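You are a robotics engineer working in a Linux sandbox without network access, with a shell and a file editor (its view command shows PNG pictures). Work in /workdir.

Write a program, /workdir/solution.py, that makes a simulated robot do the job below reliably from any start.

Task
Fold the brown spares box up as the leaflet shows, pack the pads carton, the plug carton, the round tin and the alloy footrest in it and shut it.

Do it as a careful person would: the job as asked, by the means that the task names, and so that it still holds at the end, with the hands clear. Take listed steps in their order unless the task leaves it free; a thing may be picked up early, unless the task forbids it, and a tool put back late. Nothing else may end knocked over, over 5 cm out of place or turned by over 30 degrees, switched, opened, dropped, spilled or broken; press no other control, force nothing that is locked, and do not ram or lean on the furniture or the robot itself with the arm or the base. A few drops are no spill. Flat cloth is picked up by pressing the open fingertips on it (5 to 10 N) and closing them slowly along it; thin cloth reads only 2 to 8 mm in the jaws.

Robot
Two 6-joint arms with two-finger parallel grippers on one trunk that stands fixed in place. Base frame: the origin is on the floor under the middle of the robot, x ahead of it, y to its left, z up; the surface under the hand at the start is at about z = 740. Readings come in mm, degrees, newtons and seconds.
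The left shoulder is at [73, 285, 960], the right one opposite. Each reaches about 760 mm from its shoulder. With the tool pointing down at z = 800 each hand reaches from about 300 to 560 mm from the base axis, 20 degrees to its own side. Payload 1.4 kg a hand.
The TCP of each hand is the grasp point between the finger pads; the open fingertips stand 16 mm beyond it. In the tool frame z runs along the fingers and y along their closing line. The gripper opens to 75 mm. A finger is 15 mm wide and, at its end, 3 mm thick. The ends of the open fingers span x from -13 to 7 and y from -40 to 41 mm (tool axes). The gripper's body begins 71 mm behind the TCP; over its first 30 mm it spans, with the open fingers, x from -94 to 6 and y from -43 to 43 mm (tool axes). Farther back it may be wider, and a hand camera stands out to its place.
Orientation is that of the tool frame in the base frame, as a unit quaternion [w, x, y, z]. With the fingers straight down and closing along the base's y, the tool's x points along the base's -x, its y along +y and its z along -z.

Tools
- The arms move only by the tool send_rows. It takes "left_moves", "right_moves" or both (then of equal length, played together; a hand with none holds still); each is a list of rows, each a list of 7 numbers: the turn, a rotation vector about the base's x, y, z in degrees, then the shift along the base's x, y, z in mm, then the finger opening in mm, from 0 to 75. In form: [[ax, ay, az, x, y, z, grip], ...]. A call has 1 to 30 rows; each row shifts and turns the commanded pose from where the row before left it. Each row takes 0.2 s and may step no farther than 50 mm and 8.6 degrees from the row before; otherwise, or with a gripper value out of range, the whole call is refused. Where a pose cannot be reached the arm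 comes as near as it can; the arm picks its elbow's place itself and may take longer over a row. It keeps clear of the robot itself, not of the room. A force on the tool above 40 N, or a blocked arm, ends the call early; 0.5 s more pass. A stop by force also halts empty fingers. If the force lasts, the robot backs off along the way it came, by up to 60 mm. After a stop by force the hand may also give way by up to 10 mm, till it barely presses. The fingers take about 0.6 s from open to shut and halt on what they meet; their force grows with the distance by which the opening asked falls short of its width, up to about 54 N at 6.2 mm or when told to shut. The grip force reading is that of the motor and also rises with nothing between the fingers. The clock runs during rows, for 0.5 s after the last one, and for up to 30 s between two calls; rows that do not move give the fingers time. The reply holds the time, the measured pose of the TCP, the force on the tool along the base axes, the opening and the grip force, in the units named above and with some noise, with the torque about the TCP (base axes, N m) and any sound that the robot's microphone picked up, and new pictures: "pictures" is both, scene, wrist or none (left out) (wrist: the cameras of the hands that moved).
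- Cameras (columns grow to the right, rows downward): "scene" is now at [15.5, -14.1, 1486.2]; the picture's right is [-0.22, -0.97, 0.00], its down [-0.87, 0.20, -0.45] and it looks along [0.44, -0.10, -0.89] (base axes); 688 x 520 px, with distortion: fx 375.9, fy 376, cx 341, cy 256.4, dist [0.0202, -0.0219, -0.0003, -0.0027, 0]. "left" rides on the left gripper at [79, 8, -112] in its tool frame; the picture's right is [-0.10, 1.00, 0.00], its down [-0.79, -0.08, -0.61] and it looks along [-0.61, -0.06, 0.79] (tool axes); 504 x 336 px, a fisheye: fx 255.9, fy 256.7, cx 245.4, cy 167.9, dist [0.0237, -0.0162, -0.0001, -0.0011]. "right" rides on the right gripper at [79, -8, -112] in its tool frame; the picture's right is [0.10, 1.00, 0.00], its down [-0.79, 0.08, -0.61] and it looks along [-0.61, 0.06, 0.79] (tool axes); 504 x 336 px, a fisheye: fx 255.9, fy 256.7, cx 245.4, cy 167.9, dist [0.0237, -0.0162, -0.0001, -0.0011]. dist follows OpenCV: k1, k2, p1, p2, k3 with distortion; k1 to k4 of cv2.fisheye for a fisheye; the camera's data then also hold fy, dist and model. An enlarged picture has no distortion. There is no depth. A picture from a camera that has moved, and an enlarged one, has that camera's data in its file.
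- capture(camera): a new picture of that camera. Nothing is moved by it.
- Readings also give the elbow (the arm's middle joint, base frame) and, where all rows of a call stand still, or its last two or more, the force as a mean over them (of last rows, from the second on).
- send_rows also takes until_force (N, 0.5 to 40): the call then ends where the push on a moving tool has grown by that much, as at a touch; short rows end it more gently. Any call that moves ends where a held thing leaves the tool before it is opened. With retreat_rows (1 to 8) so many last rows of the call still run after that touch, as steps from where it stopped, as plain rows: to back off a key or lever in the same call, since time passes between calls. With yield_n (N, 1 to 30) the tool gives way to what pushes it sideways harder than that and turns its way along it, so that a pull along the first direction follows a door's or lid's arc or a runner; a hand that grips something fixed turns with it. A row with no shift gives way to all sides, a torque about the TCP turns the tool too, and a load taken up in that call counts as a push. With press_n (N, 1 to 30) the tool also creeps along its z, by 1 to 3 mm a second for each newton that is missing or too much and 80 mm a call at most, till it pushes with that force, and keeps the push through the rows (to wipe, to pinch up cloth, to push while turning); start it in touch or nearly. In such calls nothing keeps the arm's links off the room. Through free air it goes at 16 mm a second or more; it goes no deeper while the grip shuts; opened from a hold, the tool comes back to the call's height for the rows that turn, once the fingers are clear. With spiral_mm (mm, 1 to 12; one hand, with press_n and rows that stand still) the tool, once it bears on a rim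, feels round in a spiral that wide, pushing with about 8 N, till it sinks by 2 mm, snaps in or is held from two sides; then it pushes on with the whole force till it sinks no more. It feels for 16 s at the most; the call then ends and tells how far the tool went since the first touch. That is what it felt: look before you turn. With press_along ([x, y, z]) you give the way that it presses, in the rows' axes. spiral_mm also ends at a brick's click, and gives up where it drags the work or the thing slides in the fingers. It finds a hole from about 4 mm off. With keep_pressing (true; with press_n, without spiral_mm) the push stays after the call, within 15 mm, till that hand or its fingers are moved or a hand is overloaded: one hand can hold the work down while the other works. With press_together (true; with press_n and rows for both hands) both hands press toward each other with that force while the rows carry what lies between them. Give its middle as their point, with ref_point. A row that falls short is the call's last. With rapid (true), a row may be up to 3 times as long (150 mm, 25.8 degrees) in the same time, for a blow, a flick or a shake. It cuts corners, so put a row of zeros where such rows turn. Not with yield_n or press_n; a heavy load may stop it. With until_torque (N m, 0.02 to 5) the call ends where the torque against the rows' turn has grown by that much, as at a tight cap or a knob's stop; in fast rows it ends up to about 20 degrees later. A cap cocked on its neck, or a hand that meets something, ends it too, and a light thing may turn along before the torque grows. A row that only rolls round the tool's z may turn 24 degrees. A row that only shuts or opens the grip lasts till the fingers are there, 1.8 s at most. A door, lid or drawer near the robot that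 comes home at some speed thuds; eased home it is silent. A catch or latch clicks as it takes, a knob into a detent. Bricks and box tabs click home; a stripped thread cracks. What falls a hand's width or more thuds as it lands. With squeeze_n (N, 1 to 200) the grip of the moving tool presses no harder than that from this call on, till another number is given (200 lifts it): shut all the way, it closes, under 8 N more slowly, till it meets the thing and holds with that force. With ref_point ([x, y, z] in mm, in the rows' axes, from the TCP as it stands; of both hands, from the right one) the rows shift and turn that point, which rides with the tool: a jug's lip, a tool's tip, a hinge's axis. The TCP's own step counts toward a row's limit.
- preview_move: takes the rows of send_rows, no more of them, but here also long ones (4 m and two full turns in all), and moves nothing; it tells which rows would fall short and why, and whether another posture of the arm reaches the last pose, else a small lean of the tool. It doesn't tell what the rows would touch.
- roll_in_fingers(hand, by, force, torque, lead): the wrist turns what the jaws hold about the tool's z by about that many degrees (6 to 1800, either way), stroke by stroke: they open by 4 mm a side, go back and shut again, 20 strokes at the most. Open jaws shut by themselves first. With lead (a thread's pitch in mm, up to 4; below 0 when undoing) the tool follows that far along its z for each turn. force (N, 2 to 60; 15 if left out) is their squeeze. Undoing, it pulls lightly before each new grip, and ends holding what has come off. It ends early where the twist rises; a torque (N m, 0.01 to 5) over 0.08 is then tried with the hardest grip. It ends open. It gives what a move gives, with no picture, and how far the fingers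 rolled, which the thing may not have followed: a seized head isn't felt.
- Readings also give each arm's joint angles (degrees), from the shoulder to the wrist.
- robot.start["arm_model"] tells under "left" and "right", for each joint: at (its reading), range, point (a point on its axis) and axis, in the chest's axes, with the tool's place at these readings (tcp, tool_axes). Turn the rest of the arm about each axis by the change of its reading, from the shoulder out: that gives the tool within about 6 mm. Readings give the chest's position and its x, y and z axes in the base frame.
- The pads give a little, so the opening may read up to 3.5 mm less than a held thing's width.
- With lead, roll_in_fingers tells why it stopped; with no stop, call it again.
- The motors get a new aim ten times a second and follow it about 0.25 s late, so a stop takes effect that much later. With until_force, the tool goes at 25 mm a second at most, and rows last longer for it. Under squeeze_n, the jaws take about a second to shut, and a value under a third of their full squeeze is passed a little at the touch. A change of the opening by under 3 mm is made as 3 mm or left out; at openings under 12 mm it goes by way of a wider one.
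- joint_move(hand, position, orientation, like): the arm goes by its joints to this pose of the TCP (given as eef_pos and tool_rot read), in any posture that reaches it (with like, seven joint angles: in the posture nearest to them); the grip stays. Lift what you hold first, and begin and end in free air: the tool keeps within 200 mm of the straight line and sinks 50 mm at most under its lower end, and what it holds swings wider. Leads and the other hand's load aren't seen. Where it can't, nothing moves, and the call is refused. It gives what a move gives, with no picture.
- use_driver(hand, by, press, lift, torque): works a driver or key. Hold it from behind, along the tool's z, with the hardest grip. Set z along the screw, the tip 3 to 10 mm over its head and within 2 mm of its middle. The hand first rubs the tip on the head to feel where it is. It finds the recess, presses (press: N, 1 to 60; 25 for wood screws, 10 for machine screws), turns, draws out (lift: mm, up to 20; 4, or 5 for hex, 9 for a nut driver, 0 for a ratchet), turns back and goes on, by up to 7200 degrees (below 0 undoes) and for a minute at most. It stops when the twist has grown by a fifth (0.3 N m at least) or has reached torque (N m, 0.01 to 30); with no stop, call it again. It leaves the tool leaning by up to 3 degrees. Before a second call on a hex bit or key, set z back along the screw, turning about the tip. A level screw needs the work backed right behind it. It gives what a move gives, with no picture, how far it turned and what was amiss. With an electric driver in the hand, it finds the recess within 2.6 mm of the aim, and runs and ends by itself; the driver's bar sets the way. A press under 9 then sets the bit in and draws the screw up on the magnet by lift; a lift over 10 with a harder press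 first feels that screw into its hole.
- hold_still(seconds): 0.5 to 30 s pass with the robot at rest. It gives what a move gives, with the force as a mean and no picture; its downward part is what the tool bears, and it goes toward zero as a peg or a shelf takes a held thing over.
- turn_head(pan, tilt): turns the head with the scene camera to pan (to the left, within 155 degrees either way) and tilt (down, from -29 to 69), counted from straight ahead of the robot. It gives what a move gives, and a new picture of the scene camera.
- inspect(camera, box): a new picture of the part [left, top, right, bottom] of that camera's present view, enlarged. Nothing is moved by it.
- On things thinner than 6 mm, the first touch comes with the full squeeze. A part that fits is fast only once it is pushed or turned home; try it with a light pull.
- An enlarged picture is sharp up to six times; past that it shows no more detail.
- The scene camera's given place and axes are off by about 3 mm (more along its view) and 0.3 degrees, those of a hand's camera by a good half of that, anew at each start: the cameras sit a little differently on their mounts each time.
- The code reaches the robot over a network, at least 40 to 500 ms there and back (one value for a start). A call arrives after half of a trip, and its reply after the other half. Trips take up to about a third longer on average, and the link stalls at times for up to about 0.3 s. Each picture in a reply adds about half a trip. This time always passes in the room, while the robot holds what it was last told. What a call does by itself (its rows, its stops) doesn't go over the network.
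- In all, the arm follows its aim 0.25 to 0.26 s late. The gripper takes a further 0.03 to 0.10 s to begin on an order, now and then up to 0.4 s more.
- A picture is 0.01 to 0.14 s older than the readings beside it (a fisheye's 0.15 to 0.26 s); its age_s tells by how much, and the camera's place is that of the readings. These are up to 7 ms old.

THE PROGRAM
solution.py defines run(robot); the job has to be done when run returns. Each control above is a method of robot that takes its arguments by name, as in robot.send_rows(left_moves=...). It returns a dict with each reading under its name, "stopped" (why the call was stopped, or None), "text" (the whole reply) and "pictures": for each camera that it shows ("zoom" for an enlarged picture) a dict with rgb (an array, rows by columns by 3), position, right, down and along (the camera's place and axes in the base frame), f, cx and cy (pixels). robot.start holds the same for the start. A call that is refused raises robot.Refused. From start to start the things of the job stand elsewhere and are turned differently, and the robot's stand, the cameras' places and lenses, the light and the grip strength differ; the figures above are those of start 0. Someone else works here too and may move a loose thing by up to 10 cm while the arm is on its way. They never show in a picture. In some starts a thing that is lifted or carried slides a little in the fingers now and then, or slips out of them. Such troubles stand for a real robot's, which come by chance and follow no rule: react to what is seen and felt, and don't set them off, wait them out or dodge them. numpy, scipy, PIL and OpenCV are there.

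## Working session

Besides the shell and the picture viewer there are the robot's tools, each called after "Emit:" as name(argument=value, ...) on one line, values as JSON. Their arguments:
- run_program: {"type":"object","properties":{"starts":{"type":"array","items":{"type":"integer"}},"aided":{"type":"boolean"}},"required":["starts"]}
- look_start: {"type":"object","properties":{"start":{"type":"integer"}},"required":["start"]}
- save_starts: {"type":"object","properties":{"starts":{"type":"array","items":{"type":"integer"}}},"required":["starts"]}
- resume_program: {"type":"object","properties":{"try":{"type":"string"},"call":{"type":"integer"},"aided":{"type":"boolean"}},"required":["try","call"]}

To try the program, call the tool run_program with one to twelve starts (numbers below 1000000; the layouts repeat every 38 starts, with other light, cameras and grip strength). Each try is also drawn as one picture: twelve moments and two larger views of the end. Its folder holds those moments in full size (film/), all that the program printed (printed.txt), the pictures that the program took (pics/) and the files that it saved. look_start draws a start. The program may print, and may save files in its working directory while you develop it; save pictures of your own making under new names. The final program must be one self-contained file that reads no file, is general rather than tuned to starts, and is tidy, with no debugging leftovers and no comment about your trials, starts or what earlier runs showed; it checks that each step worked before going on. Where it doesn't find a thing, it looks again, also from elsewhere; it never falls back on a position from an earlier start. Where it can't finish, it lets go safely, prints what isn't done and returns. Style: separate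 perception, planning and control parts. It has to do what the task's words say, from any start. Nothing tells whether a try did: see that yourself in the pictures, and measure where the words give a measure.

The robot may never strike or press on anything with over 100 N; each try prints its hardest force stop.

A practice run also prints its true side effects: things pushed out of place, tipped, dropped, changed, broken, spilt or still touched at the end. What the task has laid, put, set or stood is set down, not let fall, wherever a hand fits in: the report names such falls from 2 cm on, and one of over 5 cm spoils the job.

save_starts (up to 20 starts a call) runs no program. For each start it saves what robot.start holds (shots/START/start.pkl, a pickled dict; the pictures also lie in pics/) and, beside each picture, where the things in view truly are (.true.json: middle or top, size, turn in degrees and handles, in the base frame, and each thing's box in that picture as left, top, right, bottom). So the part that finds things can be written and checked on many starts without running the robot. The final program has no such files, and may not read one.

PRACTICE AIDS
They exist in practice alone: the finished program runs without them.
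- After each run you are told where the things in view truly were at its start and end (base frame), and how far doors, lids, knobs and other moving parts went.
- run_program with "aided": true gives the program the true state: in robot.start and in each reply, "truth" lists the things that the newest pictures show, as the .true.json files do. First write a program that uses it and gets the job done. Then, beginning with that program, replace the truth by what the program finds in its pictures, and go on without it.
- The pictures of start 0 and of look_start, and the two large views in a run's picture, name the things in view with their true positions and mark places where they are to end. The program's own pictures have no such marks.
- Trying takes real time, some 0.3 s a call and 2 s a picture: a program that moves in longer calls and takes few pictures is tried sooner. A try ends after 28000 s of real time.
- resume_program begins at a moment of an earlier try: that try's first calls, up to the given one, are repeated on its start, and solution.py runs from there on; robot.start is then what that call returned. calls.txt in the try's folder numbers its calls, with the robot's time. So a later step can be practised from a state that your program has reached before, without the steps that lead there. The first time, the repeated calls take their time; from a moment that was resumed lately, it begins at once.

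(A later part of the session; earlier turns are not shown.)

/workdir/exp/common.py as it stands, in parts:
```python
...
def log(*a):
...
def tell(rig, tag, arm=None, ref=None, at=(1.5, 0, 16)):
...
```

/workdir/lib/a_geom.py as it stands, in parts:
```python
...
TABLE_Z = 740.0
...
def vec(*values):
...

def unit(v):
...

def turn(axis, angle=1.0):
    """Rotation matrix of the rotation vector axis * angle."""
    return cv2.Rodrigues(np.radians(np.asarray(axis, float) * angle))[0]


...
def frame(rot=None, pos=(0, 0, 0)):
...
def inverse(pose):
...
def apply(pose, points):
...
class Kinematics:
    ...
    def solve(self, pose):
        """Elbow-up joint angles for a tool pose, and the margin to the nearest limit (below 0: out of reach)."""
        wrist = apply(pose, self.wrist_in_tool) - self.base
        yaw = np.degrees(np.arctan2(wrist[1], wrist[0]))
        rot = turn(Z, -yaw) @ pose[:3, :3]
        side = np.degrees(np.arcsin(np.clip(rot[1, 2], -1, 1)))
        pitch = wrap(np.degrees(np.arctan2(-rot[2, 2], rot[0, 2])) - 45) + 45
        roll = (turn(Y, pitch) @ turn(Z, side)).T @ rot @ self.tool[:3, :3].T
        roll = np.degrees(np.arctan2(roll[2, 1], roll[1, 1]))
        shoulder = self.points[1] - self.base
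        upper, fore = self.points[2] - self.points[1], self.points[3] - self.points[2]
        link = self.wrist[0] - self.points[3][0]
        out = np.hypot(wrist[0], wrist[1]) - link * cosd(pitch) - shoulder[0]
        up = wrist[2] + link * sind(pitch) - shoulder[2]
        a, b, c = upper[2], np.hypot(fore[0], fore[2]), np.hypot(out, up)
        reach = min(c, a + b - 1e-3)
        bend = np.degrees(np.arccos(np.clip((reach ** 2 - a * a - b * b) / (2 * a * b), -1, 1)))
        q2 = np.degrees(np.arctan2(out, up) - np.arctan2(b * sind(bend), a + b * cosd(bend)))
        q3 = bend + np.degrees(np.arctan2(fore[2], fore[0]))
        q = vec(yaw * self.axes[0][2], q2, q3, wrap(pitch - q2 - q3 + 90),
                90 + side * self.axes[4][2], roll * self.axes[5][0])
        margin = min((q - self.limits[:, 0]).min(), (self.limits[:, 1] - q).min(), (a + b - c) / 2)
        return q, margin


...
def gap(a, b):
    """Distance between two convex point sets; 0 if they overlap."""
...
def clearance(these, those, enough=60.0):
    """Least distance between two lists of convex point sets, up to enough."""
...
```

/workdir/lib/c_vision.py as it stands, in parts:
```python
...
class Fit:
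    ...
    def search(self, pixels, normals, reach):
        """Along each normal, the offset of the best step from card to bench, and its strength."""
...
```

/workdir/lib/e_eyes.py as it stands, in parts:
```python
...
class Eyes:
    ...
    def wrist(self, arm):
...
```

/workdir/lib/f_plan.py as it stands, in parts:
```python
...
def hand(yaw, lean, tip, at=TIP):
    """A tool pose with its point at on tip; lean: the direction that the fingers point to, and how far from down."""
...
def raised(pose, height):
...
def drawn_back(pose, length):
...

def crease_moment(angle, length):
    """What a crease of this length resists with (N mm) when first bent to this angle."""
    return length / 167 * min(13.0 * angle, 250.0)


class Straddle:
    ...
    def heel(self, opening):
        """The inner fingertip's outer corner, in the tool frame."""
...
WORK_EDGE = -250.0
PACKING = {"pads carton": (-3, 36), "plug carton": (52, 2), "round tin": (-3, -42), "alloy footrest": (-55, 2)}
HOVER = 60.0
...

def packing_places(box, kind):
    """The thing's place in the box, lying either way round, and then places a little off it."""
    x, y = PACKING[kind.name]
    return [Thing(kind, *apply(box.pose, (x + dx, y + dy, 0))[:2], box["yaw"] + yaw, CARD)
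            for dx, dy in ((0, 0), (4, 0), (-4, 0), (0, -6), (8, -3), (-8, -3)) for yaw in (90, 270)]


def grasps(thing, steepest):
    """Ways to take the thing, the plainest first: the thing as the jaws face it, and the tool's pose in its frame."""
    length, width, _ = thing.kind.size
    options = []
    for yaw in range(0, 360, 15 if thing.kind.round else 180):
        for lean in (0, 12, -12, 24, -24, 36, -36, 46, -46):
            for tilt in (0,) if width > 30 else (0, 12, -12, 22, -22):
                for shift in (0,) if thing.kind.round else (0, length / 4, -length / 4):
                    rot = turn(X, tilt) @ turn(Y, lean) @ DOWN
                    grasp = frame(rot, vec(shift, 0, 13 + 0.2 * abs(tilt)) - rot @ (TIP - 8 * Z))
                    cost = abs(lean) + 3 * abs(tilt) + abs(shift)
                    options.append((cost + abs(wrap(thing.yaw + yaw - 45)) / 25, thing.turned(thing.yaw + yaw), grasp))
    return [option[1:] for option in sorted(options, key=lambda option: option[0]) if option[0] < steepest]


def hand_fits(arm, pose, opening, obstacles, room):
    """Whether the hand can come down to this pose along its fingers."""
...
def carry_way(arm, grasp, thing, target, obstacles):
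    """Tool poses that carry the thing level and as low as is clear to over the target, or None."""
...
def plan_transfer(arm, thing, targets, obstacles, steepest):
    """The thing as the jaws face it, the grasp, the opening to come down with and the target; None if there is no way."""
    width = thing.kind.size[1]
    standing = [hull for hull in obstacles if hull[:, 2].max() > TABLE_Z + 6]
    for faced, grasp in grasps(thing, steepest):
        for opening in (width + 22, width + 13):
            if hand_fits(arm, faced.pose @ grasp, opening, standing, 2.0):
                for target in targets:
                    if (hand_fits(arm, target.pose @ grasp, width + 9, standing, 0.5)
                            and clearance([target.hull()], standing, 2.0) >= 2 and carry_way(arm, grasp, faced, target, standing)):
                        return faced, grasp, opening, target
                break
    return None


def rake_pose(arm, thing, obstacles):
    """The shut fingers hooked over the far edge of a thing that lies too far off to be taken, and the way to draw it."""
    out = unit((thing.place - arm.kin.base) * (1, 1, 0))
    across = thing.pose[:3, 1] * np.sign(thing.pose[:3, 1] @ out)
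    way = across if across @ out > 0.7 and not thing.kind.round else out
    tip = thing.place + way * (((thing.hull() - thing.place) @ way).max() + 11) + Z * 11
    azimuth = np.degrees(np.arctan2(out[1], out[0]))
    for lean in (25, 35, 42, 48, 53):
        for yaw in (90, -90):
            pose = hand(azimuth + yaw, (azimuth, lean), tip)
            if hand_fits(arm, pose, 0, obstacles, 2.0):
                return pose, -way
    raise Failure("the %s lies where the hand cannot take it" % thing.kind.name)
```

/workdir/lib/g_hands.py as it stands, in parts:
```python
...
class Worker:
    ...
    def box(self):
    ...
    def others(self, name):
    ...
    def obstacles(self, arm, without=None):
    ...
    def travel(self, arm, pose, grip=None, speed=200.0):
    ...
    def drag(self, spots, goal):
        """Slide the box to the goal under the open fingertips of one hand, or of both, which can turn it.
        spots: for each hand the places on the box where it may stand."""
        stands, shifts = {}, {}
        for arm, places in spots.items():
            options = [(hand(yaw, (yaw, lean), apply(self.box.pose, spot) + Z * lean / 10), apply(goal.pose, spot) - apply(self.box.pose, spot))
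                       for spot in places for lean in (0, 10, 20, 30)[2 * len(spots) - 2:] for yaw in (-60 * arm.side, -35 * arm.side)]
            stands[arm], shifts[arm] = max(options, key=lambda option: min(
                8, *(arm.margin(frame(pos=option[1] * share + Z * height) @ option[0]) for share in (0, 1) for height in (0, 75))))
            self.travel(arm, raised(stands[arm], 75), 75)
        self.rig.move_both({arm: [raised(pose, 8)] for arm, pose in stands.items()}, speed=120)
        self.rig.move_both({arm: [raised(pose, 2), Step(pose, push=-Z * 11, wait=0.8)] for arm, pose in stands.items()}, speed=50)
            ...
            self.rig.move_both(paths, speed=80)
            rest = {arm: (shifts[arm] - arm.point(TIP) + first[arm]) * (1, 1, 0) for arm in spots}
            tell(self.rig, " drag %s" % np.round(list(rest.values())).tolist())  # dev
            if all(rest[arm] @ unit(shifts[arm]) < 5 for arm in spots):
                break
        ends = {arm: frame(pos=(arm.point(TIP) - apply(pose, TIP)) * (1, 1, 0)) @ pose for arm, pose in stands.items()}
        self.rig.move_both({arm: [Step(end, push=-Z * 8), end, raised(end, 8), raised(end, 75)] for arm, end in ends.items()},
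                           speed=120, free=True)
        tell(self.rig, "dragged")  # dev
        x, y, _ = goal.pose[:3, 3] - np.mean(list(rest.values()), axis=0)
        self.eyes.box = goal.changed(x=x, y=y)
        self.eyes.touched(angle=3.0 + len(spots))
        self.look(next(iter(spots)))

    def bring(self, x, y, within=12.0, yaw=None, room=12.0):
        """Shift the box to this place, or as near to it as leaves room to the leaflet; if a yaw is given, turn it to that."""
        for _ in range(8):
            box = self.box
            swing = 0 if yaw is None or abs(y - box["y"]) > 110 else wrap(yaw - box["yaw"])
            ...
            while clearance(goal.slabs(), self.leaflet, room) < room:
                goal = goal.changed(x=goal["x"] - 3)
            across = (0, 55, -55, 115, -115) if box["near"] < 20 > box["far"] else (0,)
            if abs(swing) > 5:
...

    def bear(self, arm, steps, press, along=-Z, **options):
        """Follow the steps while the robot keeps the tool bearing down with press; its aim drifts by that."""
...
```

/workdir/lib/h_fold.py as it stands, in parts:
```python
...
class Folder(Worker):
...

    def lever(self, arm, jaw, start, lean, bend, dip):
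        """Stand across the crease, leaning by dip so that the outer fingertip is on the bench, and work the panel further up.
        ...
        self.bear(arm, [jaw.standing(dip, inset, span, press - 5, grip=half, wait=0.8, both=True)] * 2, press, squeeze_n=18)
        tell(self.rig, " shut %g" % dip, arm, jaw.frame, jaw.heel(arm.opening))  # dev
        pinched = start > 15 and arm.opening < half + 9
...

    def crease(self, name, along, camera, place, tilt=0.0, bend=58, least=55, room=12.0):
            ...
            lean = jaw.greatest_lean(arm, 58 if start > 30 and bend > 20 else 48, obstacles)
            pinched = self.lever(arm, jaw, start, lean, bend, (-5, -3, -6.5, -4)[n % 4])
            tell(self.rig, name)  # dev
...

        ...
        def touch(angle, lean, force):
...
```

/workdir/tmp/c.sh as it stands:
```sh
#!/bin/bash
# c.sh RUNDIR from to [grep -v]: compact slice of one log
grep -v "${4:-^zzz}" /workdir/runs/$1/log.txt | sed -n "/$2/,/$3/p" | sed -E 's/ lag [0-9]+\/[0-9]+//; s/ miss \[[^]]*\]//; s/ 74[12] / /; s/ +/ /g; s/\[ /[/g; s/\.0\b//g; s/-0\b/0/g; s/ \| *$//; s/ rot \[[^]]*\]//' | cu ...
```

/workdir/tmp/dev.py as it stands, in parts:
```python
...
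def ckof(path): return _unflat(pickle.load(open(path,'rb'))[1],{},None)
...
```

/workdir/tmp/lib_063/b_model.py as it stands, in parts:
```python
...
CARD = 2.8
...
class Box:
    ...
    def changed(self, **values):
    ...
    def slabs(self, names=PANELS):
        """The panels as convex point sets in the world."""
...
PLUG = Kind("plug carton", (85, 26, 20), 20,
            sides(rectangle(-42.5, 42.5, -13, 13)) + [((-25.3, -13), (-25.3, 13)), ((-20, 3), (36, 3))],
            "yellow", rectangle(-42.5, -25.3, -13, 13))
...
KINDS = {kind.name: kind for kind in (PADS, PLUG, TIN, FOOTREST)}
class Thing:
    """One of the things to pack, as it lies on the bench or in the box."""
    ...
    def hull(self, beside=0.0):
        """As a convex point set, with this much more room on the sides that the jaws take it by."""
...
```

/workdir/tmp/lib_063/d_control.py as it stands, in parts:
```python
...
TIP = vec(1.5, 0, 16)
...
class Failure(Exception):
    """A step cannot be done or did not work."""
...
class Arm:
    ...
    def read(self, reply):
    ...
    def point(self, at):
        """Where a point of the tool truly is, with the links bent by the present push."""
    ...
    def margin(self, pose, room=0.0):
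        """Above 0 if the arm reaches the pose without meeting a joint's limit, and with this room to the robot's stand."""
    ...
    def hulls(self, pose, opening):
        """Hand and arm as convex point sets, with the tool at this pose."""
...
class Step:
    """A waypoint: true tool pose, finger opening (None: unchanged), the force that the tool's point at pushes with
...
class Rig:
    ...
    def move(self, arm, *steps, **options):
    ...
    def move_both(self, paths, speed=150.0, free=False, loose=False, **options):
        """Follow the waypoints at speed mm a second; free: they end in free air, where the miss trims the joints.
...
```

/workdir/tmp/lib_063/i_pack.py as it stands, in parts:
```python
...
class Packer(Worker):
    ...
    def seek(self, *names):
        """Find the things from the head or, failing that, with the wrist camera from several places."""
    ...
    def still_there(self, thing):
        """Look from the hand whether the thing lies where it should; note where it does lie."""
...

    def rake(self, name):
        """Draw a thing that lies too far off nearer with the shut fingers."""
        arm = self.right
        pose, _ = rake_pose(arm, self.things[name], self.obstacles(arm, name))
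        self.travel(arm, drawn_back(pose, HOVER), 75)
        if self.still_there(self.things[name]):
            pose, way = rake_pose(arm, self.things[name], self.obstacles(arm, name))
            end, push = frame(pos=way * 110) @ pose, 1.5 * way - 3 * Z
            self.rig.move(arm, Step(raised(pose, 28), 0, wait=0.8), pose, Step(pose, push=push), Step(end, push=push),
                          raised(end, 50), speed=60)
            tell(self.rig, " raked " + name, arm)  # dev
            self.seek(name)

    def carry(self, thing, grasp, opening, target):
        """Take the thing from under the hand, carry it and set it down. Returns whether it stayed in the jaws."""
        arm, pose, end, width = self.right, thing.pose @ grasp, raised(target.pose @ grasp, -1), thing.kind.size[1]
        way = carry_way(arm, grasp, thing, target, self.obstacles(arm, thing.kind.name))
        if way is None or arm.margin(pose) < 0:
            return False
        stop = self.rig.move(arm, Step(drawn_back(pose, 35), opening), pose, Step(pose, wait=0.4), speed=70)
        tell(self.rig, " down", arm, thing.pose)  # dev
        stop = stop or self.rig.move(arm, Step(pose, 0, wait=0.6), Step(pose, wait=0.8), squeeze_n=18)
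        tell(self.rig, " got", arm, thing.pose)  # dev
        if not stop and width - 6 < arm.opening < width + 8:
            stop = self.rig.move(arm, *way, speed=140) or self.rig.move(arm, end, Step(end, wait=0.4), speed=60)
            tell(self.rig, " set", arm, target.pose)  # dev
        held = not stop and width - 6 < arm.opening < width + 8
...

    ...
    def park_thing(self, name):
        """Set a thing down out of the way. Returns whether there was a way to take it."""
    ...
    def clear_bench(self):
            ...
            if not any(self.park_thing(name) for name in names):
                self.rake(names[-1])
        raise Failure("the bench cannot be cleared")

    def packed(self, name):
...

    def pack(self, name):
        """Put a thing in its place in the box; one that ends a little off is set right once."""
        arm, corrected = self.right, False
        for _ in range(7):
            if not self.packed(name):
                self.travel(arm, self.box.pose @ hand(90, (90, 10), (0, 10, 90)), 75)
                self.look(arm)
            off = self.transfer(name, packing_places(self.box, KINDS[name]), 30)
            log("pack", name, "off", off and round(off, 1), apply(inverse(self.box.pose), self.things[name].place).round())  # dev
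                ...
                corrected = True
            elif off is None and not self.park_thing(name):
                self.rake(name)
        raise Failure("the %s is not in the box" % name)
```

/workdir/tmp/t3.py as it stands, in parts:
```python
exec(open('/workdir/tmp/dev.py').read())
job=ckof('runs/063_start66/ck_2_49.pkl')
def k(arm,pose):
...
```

```bash
cd /workdir; cat tmp/levers.py; for n in 55 62; do tmp/c.sh 063_start$n "STEP fold the near side" "TROUBLE" | grep -v "dragged\|drag " | sed -E 's/ (pads|plug|tin|rest)\([^)]*\)//g; s/ n [0-9]+ sup [0-9.]+ chi [0-9]+//; s/^\[[0-9.]+\]//; s/ off \[[^]]*\]//' | cut -c1-120 | head -34; done
```

```text
import re,sys,glob
for f in sorted(glob.glob('/workdir/runs/%s_start*/log.txt'%sys.argv[1])):
    out=[];
    for l in open(f):
        if l.startswith('STEP'): out.append('|'+l.split()[3][:5] if 'lid\'s' not in l else '|'+l.split()[4][:4])
        m=re.search(r' shut l g ([\d.]+) gF (\d+) tip \[\s*(-?\d+)\s+(-?\d+)\s+(-?\d+)',l)
        if m: g=m[1]
        m=re.search(r' lever (\d+) (\d+) l g ([\d.]+) gF (\d+)',l)
        if m: out.append('%s%d'%('L' if int(m[4])>3 else 'x',float(g)))
        if ' pinch l' in l: out.append('P')
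    s=' '.join(out); s=re.sub(r'\|\w+ (?=\|)','',s)
    print(f.split('/')[3],s)
STEP fold the near side up 419.7
 look l True #197 box 393 121 -2 (393 123 -2) 
 look l True #199 box 393 123 -2 (393 123 -2) 
 shut -5 l g 61.4 gF 15 tip [-10 -3 2] F [-9 -1 20]
 lever 42 52 l g 33.6 gF 0 tip [-4 -2 2] F [-1 1 16] | (391 122 -2 0) near=9 
 near
 look l True #207 box 393 125 -1.9 (392 122 -2) near 8(9)
 shut -3 l g 60.7 gF 16 tip [-10 -1 2] F [-9 -1 21]
 lever 42 51 l g 48.2 gF 15 tip [-5 -1 2] F [-2 0 18] | (394 122 -2 0) near=56 
 near | near=25 
 look l True #215 box 395 125 -1.7 (394 123 -2) near 19(25)
 shut -6.5 l g 64.3 gF 15 tip [-11 -3 2] F [-11 -1 22]
 lever 42 49 l g 46.3 gF 16 tip [-6 -2 2] F [0 -2 17] | (396 123 -2 0) near=65 
 near | near=31 
 look l True #223 box 399 126 -1.5 (397 124 -2) near 24(31)
 shut -4 l g 67.4 gF 16 tip [-11 -3 2] F [-11 -3 22]
 lever 42 47 l g 42 gF 10 tip [-4 -3 4] F [-1 -1 16] | (399 124 -2 0) near=71 
 near | near=34 
 look l True #231 box 402 127 -1.2 (400 124 -1) near 29(34)
 shut -5 l g 69.6 gF 16 tip [-10 -3 1] F [-12 -2 22]
 lever 42 44 l g 40.6 gF 8 tip [-4 -3 6] F [-3 0 13] | (402 124 -1 0) near=70 
 near | near=36 
 look l True #239 box 406 127 -1.2 (403 124 -1) near 26(36)
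 shut -3 l g 72.2 gF 16 tip [-9 -1 1] F [-14 -2 23]
 lever 42 46 l g 42.5 gF 8 tip [-1 -1 5] F [-1 0 14] | (404 124 -1 0) near=68 
 near | near=36 
 look l True #247 box 408 126 -1 (405 124 -1) near 29(36)
 shut -6.5 l g 46.8 gF 5 tip [5 -1 2] F [-2 -3 19] | (400 125 -1 0) 
 lever 42 44 l g 30 gF 3 tip [6 -1 4] F [4 -2 3] | (398 125 -1 0) near=74 STOP row 9 (left hand): the held thing left th
 near | (402 127 -1 0) near=38 
 look l True #255 box 402 130 0.7 (402 127 -1) near 38(38)
 look l True #257 box 402 128 0.7 (402 127 -1) 
 shut -4 l g 66 gF 15 tip [-9 -2 2] F [-11 0 16]
 lever 44 40 l g 34.3 gF 12 tip [-6 -1 8] F [0 0 14] | near=84 
STEP fold the near side up 420.5
 look l True #167 box 399 117 -1.1 (400 116 -1) 
 look l True #169 box 400 120 -1 (400 116 -1) 
 shut -5 l g 66.7 gF 15 tip [-9 -3 -1] F [-12 0 22]
 lever 40 52 l g 33.2 gF 0 tip [-6 -2 -1] F [-2 0 17] | (396 116 -2 0) 
 near
 look l True #177 box 396 121 -1.3 (396 116 -2) near 3(1)
 shut -3 l g 64.7 gF 16 tip [-10 0 -1] F [-8 -2 22]
 lever 40 52 l g 33 gF 0 tip [-3 1 -1] F [1 0 15] | (393 115 -2 0) near=6 
 near
 look l True #185 box 393 121 -1.3 (393 116 -2) near 6(6)
 shut -6.5 l g 61.7 gF 15 tip [-10 -3 0] F [-9 -1 20]
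 lever 42 52 l g 34.1 gF 0 tip [-1 -2 -2] F [-3 1 16]
 near
 look l True #193 box 394 122 -1.4 (393 116 -2) near 7(7)
 shut -4 l g 61.2 gF 14 tip [-9 -3 -1] F [-9 0 22] | (393 117 -2 0) 
 lever 42 51 l g 47.9 gF 16 tip [-2 -3 0] F [-4 0 16] | near=46 
 near | near=16 
 look l True #201 box 395 122 -1.3 (394 117 -2) near 17(16)
 shut -5 l g 62.6 gF 14 tip [-10 -3 -1] F [-10 0 23]
 lever 42 49 l g 47.8 gF 16 tip [-3 -2 -1] F [0 0 18] | (395 117 -2 0) near=59 
 near | near=24 
 look l True #209 box 397 123 -1 (396 117 -2) near 22(24)
 shut -3 l g 64.1 gF 15 tip [-10 -1 -1] F [-10 -2 22]
 lever 40 47 l g 46.6 gF 16 tip [-3 0 -1] F [-2 0 18] | (397 117 -1 0) near=63 
 near | near=31 
 look l True #217 box 399 123 0.7 (398 118 -1) near 26(31)
 shut -6.5 l g 68.6 gF 15 tip [-11 -2 -1] F [-12 -1 23]
 lever 40 46 l g 44.5 gF 15 tip [-4 0 1] F [-4 0 15] | (401 118 -1 0) near=65 
 near | near=33 
 look l True #225 box 404 123 0.5 (401 118 -1) near 23(33)
 shut -4 l g 69.6 gF 15 tip [-9 -3 -1] F [-11 -2 24]
 lever 40 47 l g 46.1 gF 15 tip [-2 -1 -1] F [-3 0 18] | (403 118 -1 0) near=64 
 near | (405 119 -1 0) near=34 
```

```bash
cd /workdir; cat > tmp/levers.py <<'E'
import re,sys,glob,collections
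D=dict(inner=50.9,far=52.9,near=52.9,flap=44,far_wing=44.6,near_wing=44.6)
stat=collections.defaultdict(list)
for f in sorted(glob.glob('/workdir/runs/%s_start*/log.txt'%sys.argv[1])):
    out=[]; T=collections.defaultdict(float); name=None
    for l in open(f):
        if l.startswith('STEP'):
            name={'work the inner':'inner','fold the far':'far','fold the near':'near',"lid's flap":'flap',"lid's far":'far_wing',"lid's near":'near_wing'}
            name=next((v for k,v in name.items() if k in l),None)
            if name: out.append('|'+name)
        m=re.search(r' shut (\S+) l g ([\d.]+) gF (\d+) tip \[\s*(-?\d+)\s+(-?\d+)\s+(-?\d+)',l)
        if m: dip,g,u,z,a0=float(m[1]),float(m[2]),int(m[4]),int(m[6]),T[name]
        if '|' in l and 'look' not in l:
            for k,v in re.findall(r'(\w+)=(-?\d+)',l.split('|',1)[1]): T[k]=float(v)
        m=re.search(r' lever (\d+) (\d+) l g ([\d.]+) gF (\d+)',l)
        if m:
            ok=int(m[4])>3 or T[name]>a0+22
            out.append('%d>%d'%(a0,T[name]) if ok else 'x%d'%a0)
            if a0<12: stat[name].append((dip,round(u+3+g-D[name]),ok))
        if ' pinch l' in l: out.append('P%d'%a0)
    print(f.split('/')[3][9:],' '.join(out))
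if len(sys.argv)>2:
  for k,v in stat.items():
    print(k)
    for dip in sorted({x[0] for x in v}): print('  ',dip,' '.join('%d%s'%(x[1],'+' if x[2] else 'x') for x in sorted(v,key=lambda x:x[1]) if x[0]==dip))
E
python3 tmp/levers.py 063 1
```

```text
38 |inner 0>44 18>76 37>90 P44 |far x0 x5 14>65 32>103 P52 |near x0 x0 6>48 18>65 32>102 P51 |flap 0>48 20>79 P38 |far_wing 0>49 20>70 P34 |near_wing 0>48 21>78 37>83 P42
41 |inner 0>46 19>77 39>88 P44 |far 0>48 20>51 24>78 39>108 P55 |near 0>47 18>69 34>82 P40 |flap 0>48 21>83 41>124 |far_wing 0>48 19>76 P38 |near_wing x0 x0 x3 x2 4>48 20>72 P35
43 |inner 0>45 18>76 37>78 P40 |far 0>47 18>73 36>60 P36 |near 0>47 17>65 31>72 34>99 P49 |flap 0>47 19>76 P36 |far_wing 0>48 20>68 P33 |near_wing 0>46 19>76 36>90 P43
47 |inner 0>44 19>77 38>87 P44 |far 0>48 19>77 P38 |near 0>47 19>69 x34 P34 |flap 0>48 20>80 P39 |far_wing 0>48 20>70 P34 |near_wing 0>46 20>72 34>92 P45
49 |inner 0>44 18>77 38>93 |far 0>48 19>76 38>109 P56 |near x0 7>55 25>98 P48 |flap 0>48 21>81 P39 |far_wing 0>50 21>78 P39 |near_wing x0 x0 10>60 P28
50 |inner 0>44 18>75 37>81 P41 |far 0>49 17>74 37>74 P38 |near 0>47 18>65 32>77 P36 |flap 0>48 20>83 P40 |far_wing 0>49 21>79 P39 |near_wing 0>48 20>77 P36 P44
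55 |inner 0>44 17>74 36>84 P41 |far 0>47 18>75 37>81 P40 |near x2 9>56 25>65 31>71 34>70 36>68 36>74 38>84 42>82 43>113 55>102 56>124 63>126 P66 |flap 0>48 20>80 39>95 P48 |far_wing 0>49 19>69 33>82 P41 |near_wing x0 x2 x2 x2 x12 x14 14>51 21>53 24>51 24>49 21>64 31>100 50>124 P66
59 |inner 0>44 18>78 39>82 P42 |far 0>48 18>77 38>61 P38 |near 0>47 17>65 32>82 P39 |flap 0>48 20>81 P38 |far_wing 0>49 19>69 P33 |near_wing 0>45 19>64 30>86 P41
62 |inner 0>44 18>78 39>96 |far 0>47 18>75 38>78 41>122 P64 |near x0 x0 x6 6>46 16>59 24>63 31>65 33>64 34>60 34>98 49>96 52>116 61>124 P65 71>128 |flap 0>48 20>81 39>95 P49 |far_wing 0>49 20>70 34>103 P51 |near_wing x0 x0 x0 x0 x0 x0 x0 10>56 25>71 P35
66 
68 |inner 0>44 18>76 37>86 42>112 |far 0>48 18>76 37>106 P53 |near 0>48 18>66 32>96 P48 |flap 0>47 19>79 P37 |far_wing 0>47 19>69 P33 |near_wing 0>48 20>76 P36
74 |inner 0>43 18>75 37>80 P40 |far 0>48 20>78 38>94 P46 |near 2>48 18>66 31>74 35>96 P48 |flap 0>48 21>81 38>92 P46 |far_wing 0>49 21>71 P35 |near_wing x0 x0 x0 0>48 20>78 P37
inner
   -5.0 -1+ 0+ 1+ 1+ 1+ 1+ 2+ 2+ 2+ 2+ 2+
far
   -5.0 -1+ 0+ 0+ 0+ 0+ 1x 1+ 1+ 1+ 2+ 4+
   -3.0 2x
near
   -6.5 2x 4+
   -5.0 -1x 1+ 2+ 2+ 2x 2+ 3x 3+ 3+ 3+ 8x
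   -4.0 2+
   -3.0 -2+ 1+ 5x 5x
flap
   -5.0 2+ 2+ 3+ 3+ 3+ 3+ 3+ 4+ 4+ 5+ 5+
far_wing
   -5.0 -1+ -1+ 0+ 0+ 0+ 0+ 1+ 1+ 2+ 2+ 3+
near_wing
   -6.5 -2+ 3x 6x 7x 8x 11x
   -5.0 -1x 1x 2+ 2+ 2+ 3+ 3x 3+ 3+ 4+ 8x 10x 16x
   -4.0 3x 3+ 4+ 5x 14x
   -3.0 -1x 3x 4x 6x 10x 11x
```

```bash
cd /workdir; python3 - <<'E'
p='lib/f_plan.py'; s=open(p).read()
s=s.replace('''def crease_moment(angle, length):''','''def drag_stands(box, goal, spots, leaflet):
    """For each hand, a pose with its open fingertips on one of its spots, from which it can take the box to the goal."""
    motion = goal.pose @ inverse(box.pose)
    around = leaflet + [slab for slab in box.slabs() if slab[:, 2].max() > TABLE_Z + 12]

    def options(arm):
        poses = [hand(yaw, (yaw, lean), apply(box.pose, spot) + Z * lean / 10)
                 for spot in spots[arm] for lean in (0, 10, 20, 30) for yaw in vec(-60, -35, -15) * arm.side]
        merits = [min(8, 2 * clearance(arm.hulls(pose, 75), around, 4.0),
                      *(arm.margin(raised(end, height)) for end in (pose, motion @ pose) for height in (0, 75))) for pose in poses]
        return [(merits[n], poses[n], arm.hulls(poses[n], 75)) for n in np.argsort(-vec(*merits), kind="stable")[:12]]

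    def merit(choice):
        return min([option[0] for option in choice] + [clearance(a[2], b[2], 24.0) / 3 for a, b in zip(choice, choice[1:])])
    return {arm: option[1] for arm, option in zip(spots, max(product(*map(options, spots)), key=merit))}


def crease_moment(angle, length):''')
a=s.index('def packing_places'); b=s.index('def grasps')
s=s[:a]+'''def packing_places(box, kind, anywhere):
    """The thing's place in the box, lying either way round, then places a little off it and, if need be, all the others."""
    x, y = PACKING[kind.name]
    places = [(x + dx, y + dy, yaw) for dx, dy in ((0, 0), (4, 0), (-4, 0), (0, -6), (8, -3), (-8, -3)) for yaw in (90, 270)]
    if anywhere:
        places += sorted((place for place in product(range(-60, 61, 15), range(-56, 57, 14), (90, 270, 0, 180))
                          if np.abs(Thing(kind, *place).hull()[:, :2]).max() < 74), key=lambda p: np.hypot(p[0] - x, p[1] - y))
    return [Thing(kind, *apply(box.pose, (x, y, 0))[:2], box["yaw"] + yaw, CARD) for x, y, yaw in places]


'''+s[b:]
s=s.replace('''                    if (hand_fits(arm, target.pose @ grasp, width + 9, standing, 0.5)
                            and clearance([target.hull()], standing, 2.0) >= 2 and carry_way(arm, grasp, faced, target, standing)):''','''                    if (clearance([target.hull()], standing, 2.0) >= 2 and hand_fits(arm, target.pose @ grasp, width + 9, standing, 0.5)
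                            and carry_way(arm, grasp, faced, target, standing)):''')
a=s.index('def rake_pose')
s=s[:a]+'''def frees(arm, thing, shift, bench, obstacles):
    """Whether the thing slides clear by this shift, to a place on the bench where the hand can take it."""
    end = Thing(thing.kind, *(thing.place + shift)[:2], thing.yaw)
    return (np.all(end.hull().min(0)[:2] > np.add(bench, 4)) and clearance([np.r_[thing.hull(-4), end.hull(-4)]], obstacles, 1.0) > 0.5
            and any(hand_fits(arm, faced.pose @ grasp, thing.kind.size[1] + 17, obstacles, 2.0) for faced, grasp in grasps(end, 30)))


def rake_way(arm, thing, bench, obstacles):
    """The shut fingers behind a thing that cannot be taken where it lies, and their shift that brings it nearer or into the
    open; None if there is no way."""
    standing = [hull for hull in obstacles if hull[:, 2].max() > TABLE_Z + 6]
    out = (thing.place - arm.kin.base) * (1, 1, 0)
    across = thing.pose[:3, 1] * np.sign(thing.pose[:3, 1] @ out)
    nearer = [-110 * (across if across @ unit(out) > 0.7 and not thing.kind.round else unit(out))] * (np.linalg.norm(out) > 480)
    aside = [turn(Z, thing.yaw + angle)[:, 0] * length for length in (85, 120, 150) for angle in range(0, 360, 90)]
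    for shift in nearer + [shift for shift in aside if frees(arm, thing, shift - 11 * unit(shift), bench, standing)]:
        way = unit(shift)
        tip = thing.place - way * (((thing.place - thing.hull()) @ way).max() + 11) + Z * 11
        for lean, yaw in product((25, 10, 35, 42, 48, 53), (90, -90)):
            pose = hand(azimuth(-way) + yaw, (azimuth(out), lean), tip)
            if hand_fits(arm, pose, 0, standing, 2.0) and arm.margin(frame(pos=shift) @ pose) > 2:
                return pose, shift
    return None
'''
open(p,'w').write(s)
p='lib/a_geom.py'; s=open(p).read()
s=s.replace('''def turn(axis, angle=1.0):''','''def azimuth(v):
    return np.degrees(np.arctan2(v[1], v[0]))


def turn(axis, angle=1.0):''')
s=s.replace("yaw = np.degrees(np.arctan2(wrist[1], wrist[0]))","yaw = azimuth(wrist)")
open(p,'w').write(s)
p='lib/i_pack.py'; s=open(p).read()
a=s.index('    def rake(self, name):'); b=s.index('    def carry(')
s=s[:a]+'''    def rake(self, name):
        """Slide a thing that lies too far off or hemmed in with the shut fingers. Returns whether there was a way."""
        arm = self.right
        plan = rake_way(arm, self.things[name], self.bench, self.obstacles(arm, name))
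        if plan is None:
            return False
        self.travel(arm, drawn_back(plan[0], HOVER), 75)
        plan = self.still_there(self.things[name]) and rake_way(arm, self.things[name], self.bench, self.obstacles(arm, name))
        if plan:
            pose, shift = plan
            end, push = frame(pos=shift) @ pose, 1.5 * unit(shift) - 3 * Z
            self.travel(arm, raised(pose, 32), 0)
            self.rig.move(arm, Step(raised(pose, 28), 0, wait=0.8), pose, Step(pose, push=push), Step(end, push=push),
                          raised(end, 50), speed=60, loose=True)
            tell(self.rig, " raked " + name, arm)  # dev
            self.seek(*self.loose_things())
        return True

    def make_room(self, name):
        """Bring a thing within the hand's reach, by moving it or else one of its neighbours."""
        apart = {n: gap(self.things[n].hull(), self.things[name].hull()) for n in self.loose_things() if n != name}
        names = [name] + sorted((n for n in apart if apart[n] < 25), key=apart.get)
        if not any(self.park_thing(n) or self.rake(n) for n in names):
            raise Failure("the %s lies where the hand cannot take it" % name)

'''+s[b:]
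s=s.replace('''                self.rake(names[-1])
''','''                self.make_room(names[-1])
''')
s=s.replace('''    def pack(self, name):''','''    def loose_things(self):
        return [name for name in KINDS if not self.packed(name)]

    def pack(self, name):''')
s=s.replace('''        for _ in range(7):
            if not self.packed(name):''','''        for n in range(7):
            if not self.packed(name):''')
s=s.replace("packing_places(self.box, KINDS[name]), 30)","packing_places(self.box, KINDS[name], n > 2), 30)")
s=s.replace('''            elif off is None and not self.park_thing(name):
                self.rake(name)
''','''            elif off is None:
                self.make_room(name)
''')
open(p,'w').write(s)
p='lib/g_hands.py'; s=open(p).read()
a=s.index('        stands, shifts = {}, {}'); b=s.index('        tell(self.rig, "dragged")')
s=s[:a]+'''        stands, motion = drag_stands(self.box, goal, spots, self.leaflet), goal.pose @ inverse(self.box.pose)
        for arm, pose in stands.items():
            self.travel(arm, raised(pose, 75), 75)
        self.rig.move_both({arm: [raised(pose, 8)] for arm, pose in stands.items()}, speed=120)
        self.rig.move_both({arm: [raised(pose, 2), Step(pose, push=-Z * 11, wait=0.8)] for arm, pose in stands.items()}, speed=50)
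        shifts = {arm: apply(motion, arm.point(TIP)) - arm.point(TIP) for arm in spots}
        targets, rest = {arm: arm.point(TIP) + shifts[arm] for arm in spots}, dict(shifts)

        def reached(arm):
            return frame(pos=(arm.point(TIP) - apply(stands[arm], TIP)) * (1, 1, 0)) @ stands[arm]
        for n in range(3):
            paths = {}
            for arm in spots:
                push = 11 * (0.5 * rest[arm] / max(3.0, np.linalg.norm(rest[arm])) - Z)
                before, stands[arm] = stands[arm], (frame(pos=rest[arm]) if n else motion) @ stands[arm]
                paths[arm] = [Step(before, push=push), Step(stands[arm], push=push), Step(stands[arm], push=push, wait=0.4)]
            if self.rig.move_both(paths, speed=80, loose=True):
                stands.update({arm: reached(arm) for arm in spots})
            rest = {arm: (targets[arm] - arm.point(TIP)) * (1, 1, 0) for arm in spots}
            tell(self.rig, " drag %s" % np.round(list(rest.values())).tolist())  # dev
            if all(rest[arm] @ unit(shifts[arm]) < 5 for arm in spots):
                break
        ends = {arm: reached(arm) for arm in spots}
        self.rig.move_both({arm: [Step(end, push=-Z * 8), end, raised(end, 8), raised(end, 75)] for arm, end in ends.items()},
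                           speed=120, free=True, loose=True)
'''+s[b:]
s=s.replace("across = (0, 55, -55, 115, -115)","across = (0, 50, -50, 90, -90)")
open(p,'w').write(s)
p='lib/h_fold.py'; s=open(p).read()
a=s.index('    def lever(self'); b=s.index('        tell(self.rig, " shut %g" % dip')
s=s[:a]+'''    def lever(self, arm, jaw, start, lean, bend, dip, touch):
        """Stand across the crease and work the panel further up. At a flat panel the hand leans by dip, so that the outer
        fingertip is on the bench, and slides it up to the edge under the press touch. Returns whether the jaws got the panel
        by its faces."""
        wide = min(75.0, jaw.depth + 24)
        inset = min(13.0, wide - jaw.depth - 7)
        half = inset + 0.42 * jaw.depth - 3
        span = max(half, jaw.span(0, inset, start))
        flat, press = start < 12, 22 if start < 30 else 14
        dip = dip if flat else -1.5
        self.rig.move(arm, jaw.standing(dip, inset, wide, height=60, grip=wide), jaw.standing(dip, inset, wide, height=12), speed=110)
        if flat:
            snug = jaw.standing(dip, inset + 2, span, touch - 2, grip=span, wait=0.6, both=True, inward=4)
            self.bear(arm, [jaw.standing(dip, inset, wide, 3, wait=0.6, both=True)] * 2 + [snug] * 2, touch, speed=40)
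            tell(self.rig, " snug %g" % touch, arm, jaw.frame, jaw.heel(arm.opening))  # dev
        self.bear(arm, [jaw.standing(dip, inset, arm.grip, force, wait=0.6, both=flat) for force in (4, press - 5, press - 5)],
                  press, speed=40)
        self.bear(arm, [jaw.standing(dip, inset, span, press - 5, grip=half, wait=0.8, both=flat)] * 2, press, squeeze_n=18)
'''+s[b:]
s=s.replace("lean, bend, (-5, -3, -6.5, -4)[n % 4])","lean, bend, *((-5, 6), (-5, 18), (-3.5, 5), (-6.5, 10))[n % 4])")
open(p,'w').write(s)
E
grep -n "rake_pose" lib/*.py tmp/fake.py
cat > tmp/t2.py <<'E'
exec(open('/workdir/tmp/dev.py').read())
import time
def show(job,label,*a,**k):
    def drag(spots, goal):
        t=time.time(); st=drag_stands(job.box,goal,spots,job.leaflet); t=time.time()-t
        around = job.leaflet + [slab for slab in job.box.slabs() if slab[:, 2].max() > TABLE_Z + 12]
        motion=goal.pose@inverse(job.box.pose)
        out='%s box %s goal %s %.1fs'%(label,[round(job.box[k]) for k in ('x','y','yaw')],[round(goal[k]) for k in ('x','y','yaw')],t)
        for arm,pose in st.items():
            out+=' | %s spot %s yaw %.0f lean %.0f room %.0f margin %.0f'%(arm.name[0],apply(inverse(job.box.pose)@pose,TIP)[:2].round(),azimuth(-pose[:3,0]),np.degrees(np.arccos(-pose[2,2])),clearance(arm.hulls(pose,75),around,20),min(arm.margin(raised(e,h)) for e in (pose,motion@pose) for h in (0,75)))
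        if len(st)==2: out+=' apart %.0f'%clearance(*[a.hulls(p,75) for a,p in st.items()])
        print(out); raise Failure('x')
    job.drag=drag; job.park=lambda *a:None
    try: job.bring(*a,**k)
    except Failure: pass
job=ckof('runs/063_start66/ck_2_49.pkl')
for b in ((265,194,-35.2),(289,166,-36.1),(320,130,-12),(375,110,45),(397,126,18),(401,143,-31),(463,150,21),(320,24,41)):
    job.eyes.box=job.box.changed(x=b[0],y=b[1],yaw=b[2])
    if b[0]>350: job.leaflet=[]
    show(job,'flat',375,125,40,yaw=5) if b[1]>50 else show(job,'flat',385,125,110)
for run in ('38','55'):
  for stage,args,kw,ch in ((3,(368,150,22),{},{}),(4,(372,120,22),dict(room=50),{}),(5,(400,120,22),{},{}),(6,(375,14,15),dict(yaw=2),{}),(6,(375,14,15),dict(yaw=2),dict(y=40,yaw=12)),(6,(375,14,15),dict(yaw=2),dict(y=100,yaw=-12)),(7,(372,22,20),dict(yaw=2,room=55),dict(yaw=12)),(7,(372,22,20),dict(yaw=2,room=55),dict(yaw=-9)),(7,(372,22,20),dict(yaw=2,room=55),dict(x=405,yaw=2)),(8,(380,-90,22),dict(room=30),{}),(10,(400,-90,22),{},{}),(11,(385,-90,25),{},dict(x=420))):
    job=ckof(glob.glob('runs/063_start%s/ck_%d_*'%(run,stage))[0]); job.eyes.box=job.box.changed(**ch)
    show(job,'st%d'%stage,*args,**kw)
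job=ckof(glob.glob('runs/063_start49/ck_13_*')[0])
job.things['plug carton']=Thing(PLUG,536,-292,-85)
for n in ('plug carton','alloy footrest'):
    t=time.time(); r=rake_way(job.right,job.things[n],job.bench,job.obstacles(job.right,n)); print(n,r and (apply(r[0],TIP).round(),r[1].round()),time.time()-t)
job=ckof(glob.glob('runs/063_start49/ck_1_*')[0]); n='alloy footrest'
for k,v in (('pads carton',(356,-304,90)),('round tin',(436,-306,0)),('plug carton',(503,-300,90))): job.things[k]=Thing(KINDS[k],*v)
t=time.time(); r=rake_way(job.right,job.things[n],job.bench,job.obstacles(job.right,n)); print(n,r and (apply(r[0],TIP).round(),r[1].round(),r[0].round(2)),time.time()-t)
print([len(packing_places(job.box,k,True)) for k in KINDS.values()])
E
python3 tmp/t2.py
```

```text
flat box [265, 194, -35] goal [348, 125, -11] 0.9s | l spot [  0. 115.] yaw -60 lean 0 room 20 margin 41 | r spot [  90. -100.] yaw 60 lean 10 room 20 margin 14 apart 45
flat box [289, 166, -36] goal [342, 125, -12] 0.9s | l spot [ -0. 115.] yaw -60 lean 0 room 20 margin 41 | r spot [  50. -100.] yaw 60 lean 10 room 20 margin 9 apart 43
flat box [320, 130, -12] goal [360, 125, 5] 0.9s | l spot [  0. 115.] yaw -60 lean 0 room 20 margin 43 | r spot [   0. -100.] yaw 60 lean 10 room 20 margin 24 apart 26
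flat box [375, 110, 45] goal [375, 125, 21] 0.9s | l spot [ -0. 115.] yaw -60 lean 0 room 20 margin 30 | r spot [  -0. -100.] yaw 60 lean 20 room 20 margin 26 apart 27
flat box [397, 126, 18] goal [375, 125, 5] 0.9s | l spot [ -0. 115.] yaw -60 lean 0 room 20 margin 43 | r spot [   0. -100.] yaw 60 lean 20 room 20 margin 35 apart 28
flat box [401, 143, -31] goal [375, 125, -7] 0.9s | l spot [ -0. 115.] yaw -60 lean 0 room 20 margin 31 | r spot [  -0. -100.] yaw 60 lean 10 room 20 margin 31 apart 33
flat box [463, 150, 21] goal [375, 125, 5] 0.9s | l spot [  0. 115.] yaw -60 lean 0 room 20 margin 37 | r spot [   0. -100.] yaw 60 lean 30 room 20 margin 22 apart 47
flat box [320, 24, 41] goal [385, 125, 41] 0.3s | l spot [-10.  20.] yaw -60 lean 0 room 20 margin 32
st3 box [391, 129, 13] goal [368, 150, 13] 0.3s | l spot [-10.  20.] yaw -60 lean 0 room 20 margin 38
st4 box [371, 147, 13] goal [372, 120, 13] 0.3s | l spot [-10.  20.] yaw -60 lean 0 room 20 margin 39
st5 box [360, 136, 8] goal [400, 120, 8] 0.1s | l spot [-10.  20.] yaw -60 lean 0 room 20 margin 36
st6 box [402, 123, 11] goal [375, 14, 2] 0.3s | l spot [  0. 115.] yaw -60 lean 0 room 20 margin 38 | r spot [  -0. -100.] yaw 60 lean 20 room 14 margin 44 apart 27
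st6 box [402, 40, 12] goal [375, 14, 2] 0.3s | l spot [ -0. 115.] yaw -60 lean 0 room 20 margin 38 | r spot [  -0. -100.] yaw 15 lean 0 room 5 margin 27 apart 35
st6 box [402, 100, -12] goal [375, 14, 2] 0.2s | l spot [ -0. 115.] yaw -60 lean 0 room 16 margin 35 | r spot [  -0. -100.] yaw 15 lean 10 room 7 margin 39 apart 26
st7 box [374, 15, 12] goal [372, 22, 2] 0.3s | l spot [ -0. 115.] yaw -15 lean 0 room 9 margin 37 | r spot [   0. -100.] yaw 35 lean 0 room 6 margin 34 apart 29
st7 box [374, 15, -9] goal [372, 22, 2] 0.3s | l spot [  0. 115.] yaw -35 lean 0 room 10 margin 34 | r spot [   0. -100.] yaw 15 lean 0 room 6 margin 36 apart 28
st7 box [405, 15, 2] goal [372, 22, 2] 0.1s | l spot [-10. 215.] yaw -60 lean 0 room 20 margin 41
st8 box [376, 15, 7] goal [380, -90, 7] 0.1s | l spot [-10. 215.] yaw -60 lean 0 room 20 margin 40
st10 box [357, -78, 4] goal [400, -90, 4] 0.1s | l spot [-10. 215.] yaw -60 lean 0 room 20 margin 37
st11 box [420, -86, 2] goal [385, -90, 2] 0.1s | l spot [-10. 215.] yaw -60 lean 0 room 20 margin 34
st3 box [374, 125, 2] goal [368, 150, 2] 0.3s | l spot [-10.  20.] yaw -60 lean 0 room 20 margin 38
st4 box [366, 151, 2] goal [372, 120, 2] 0.3s | l spot [-10.  20.] yaw -60 lean 0 room 20 margin 38
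st5 box [365, 134, -3] goal [400, 120, -3] 0.1s | l spot [-10.  20.] yaw -60 lean 0 room 20 margin 35
st6 box [402, 127, 1] goal [375, 14, 1] 0.1s | l spot [-10.  20.] yaw -60 lean 0 room 20 margin 28
st6 box [402, 40, 12] goal [375, 14, 2] 0.2s | l spot [ -0. 115.] yaw -60 lean 0 room 20 margin 37 | r spot [  -0. -100.] yaw 15 lean 0 room 5 margin 24 apart 35
st6 box [402, 100, -12] goal [375, 14, 2] 0.2s | l spot [  0. 115.] yaw -60 lean 0 room 16 margin 34 | r spot [  -0. -100.] yaw 15 lean 10 room 7 margin 40 apart 26
st7 box [365, 12, 12] goal [372, 22, 2] 0.3s | l spot [ -0. 115.] yaw -15 lean 0 room 9 margin 34 | r spot [   0. -100.] yaw 35 lean 0 room 6 margin 33 apart 29
st7 box [365, 12, -9] goal [372, 22, 2] 0.2s | l spot [ -0. 115.] yaw -35 lean 0 room 10 margin 34 | r spot [  -0. -100.] yaw 15 lean 0 room 6 margin 33 apart 28
st7 box [405, 12, 2] goal [372, 22, 2] 0.1s | l spot [-10. 215.] yaw -60 lean 0 room 20 margin 39
st8 box [372, 9, 6] goal [380, -90, 6] 0.1s | l spot [-10. 215.] yaw -60 lean 0 room 20 margin 38
st10 box [355, -66, 4] goal [400, -90, 4] 0.1s | l spot [-10. 215.] yaw -60 lean 0 room 20 margin 35
st11 box [420, -91, -2] goal [385, -90, -2] 0.1s | l spot [-10. 215.] yaw -60 lean 0 room 20 margin 30Traceback (most recent call last):
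  File "/workdir/tmp/t2.py", line 28, in <module>
    t=time.time(); r=rake_way(job.right,job.things[n],job.bench,job.obstacles(job.right,n)); print(n,r and (apply(r[0],TIP).round(),r[1].round()),time.time()-t)
                     ~~~~~~~~^^^^^^^^^^^^^^^^^^^^^^^^^^^^^^^^^^^^^^^^^^^^^^^^^^^^^^^^^^^^^^
  File "/workdir/lib/f_plan.py", line 316, in rake_way
    nearer = [-110 * (across if across @ unit(out) > 0.7 and not thing.kind.round else unit(out))] * (np.linalg.norm(out) > 480)
             ~~~~~~~~~~~~~~~~~~~~~~~~~~~~~~~~~~~~~~~~~~~~~~~~~~~~~~~~~~~~~~~~~~~~~~~~~~~~~~~~~~~~~~^~~~~~~~~~~~~~~~~~~~~~~~~~~~~
TypeError: can't multiply sequence by non-int of type 'numpy.bool'
```

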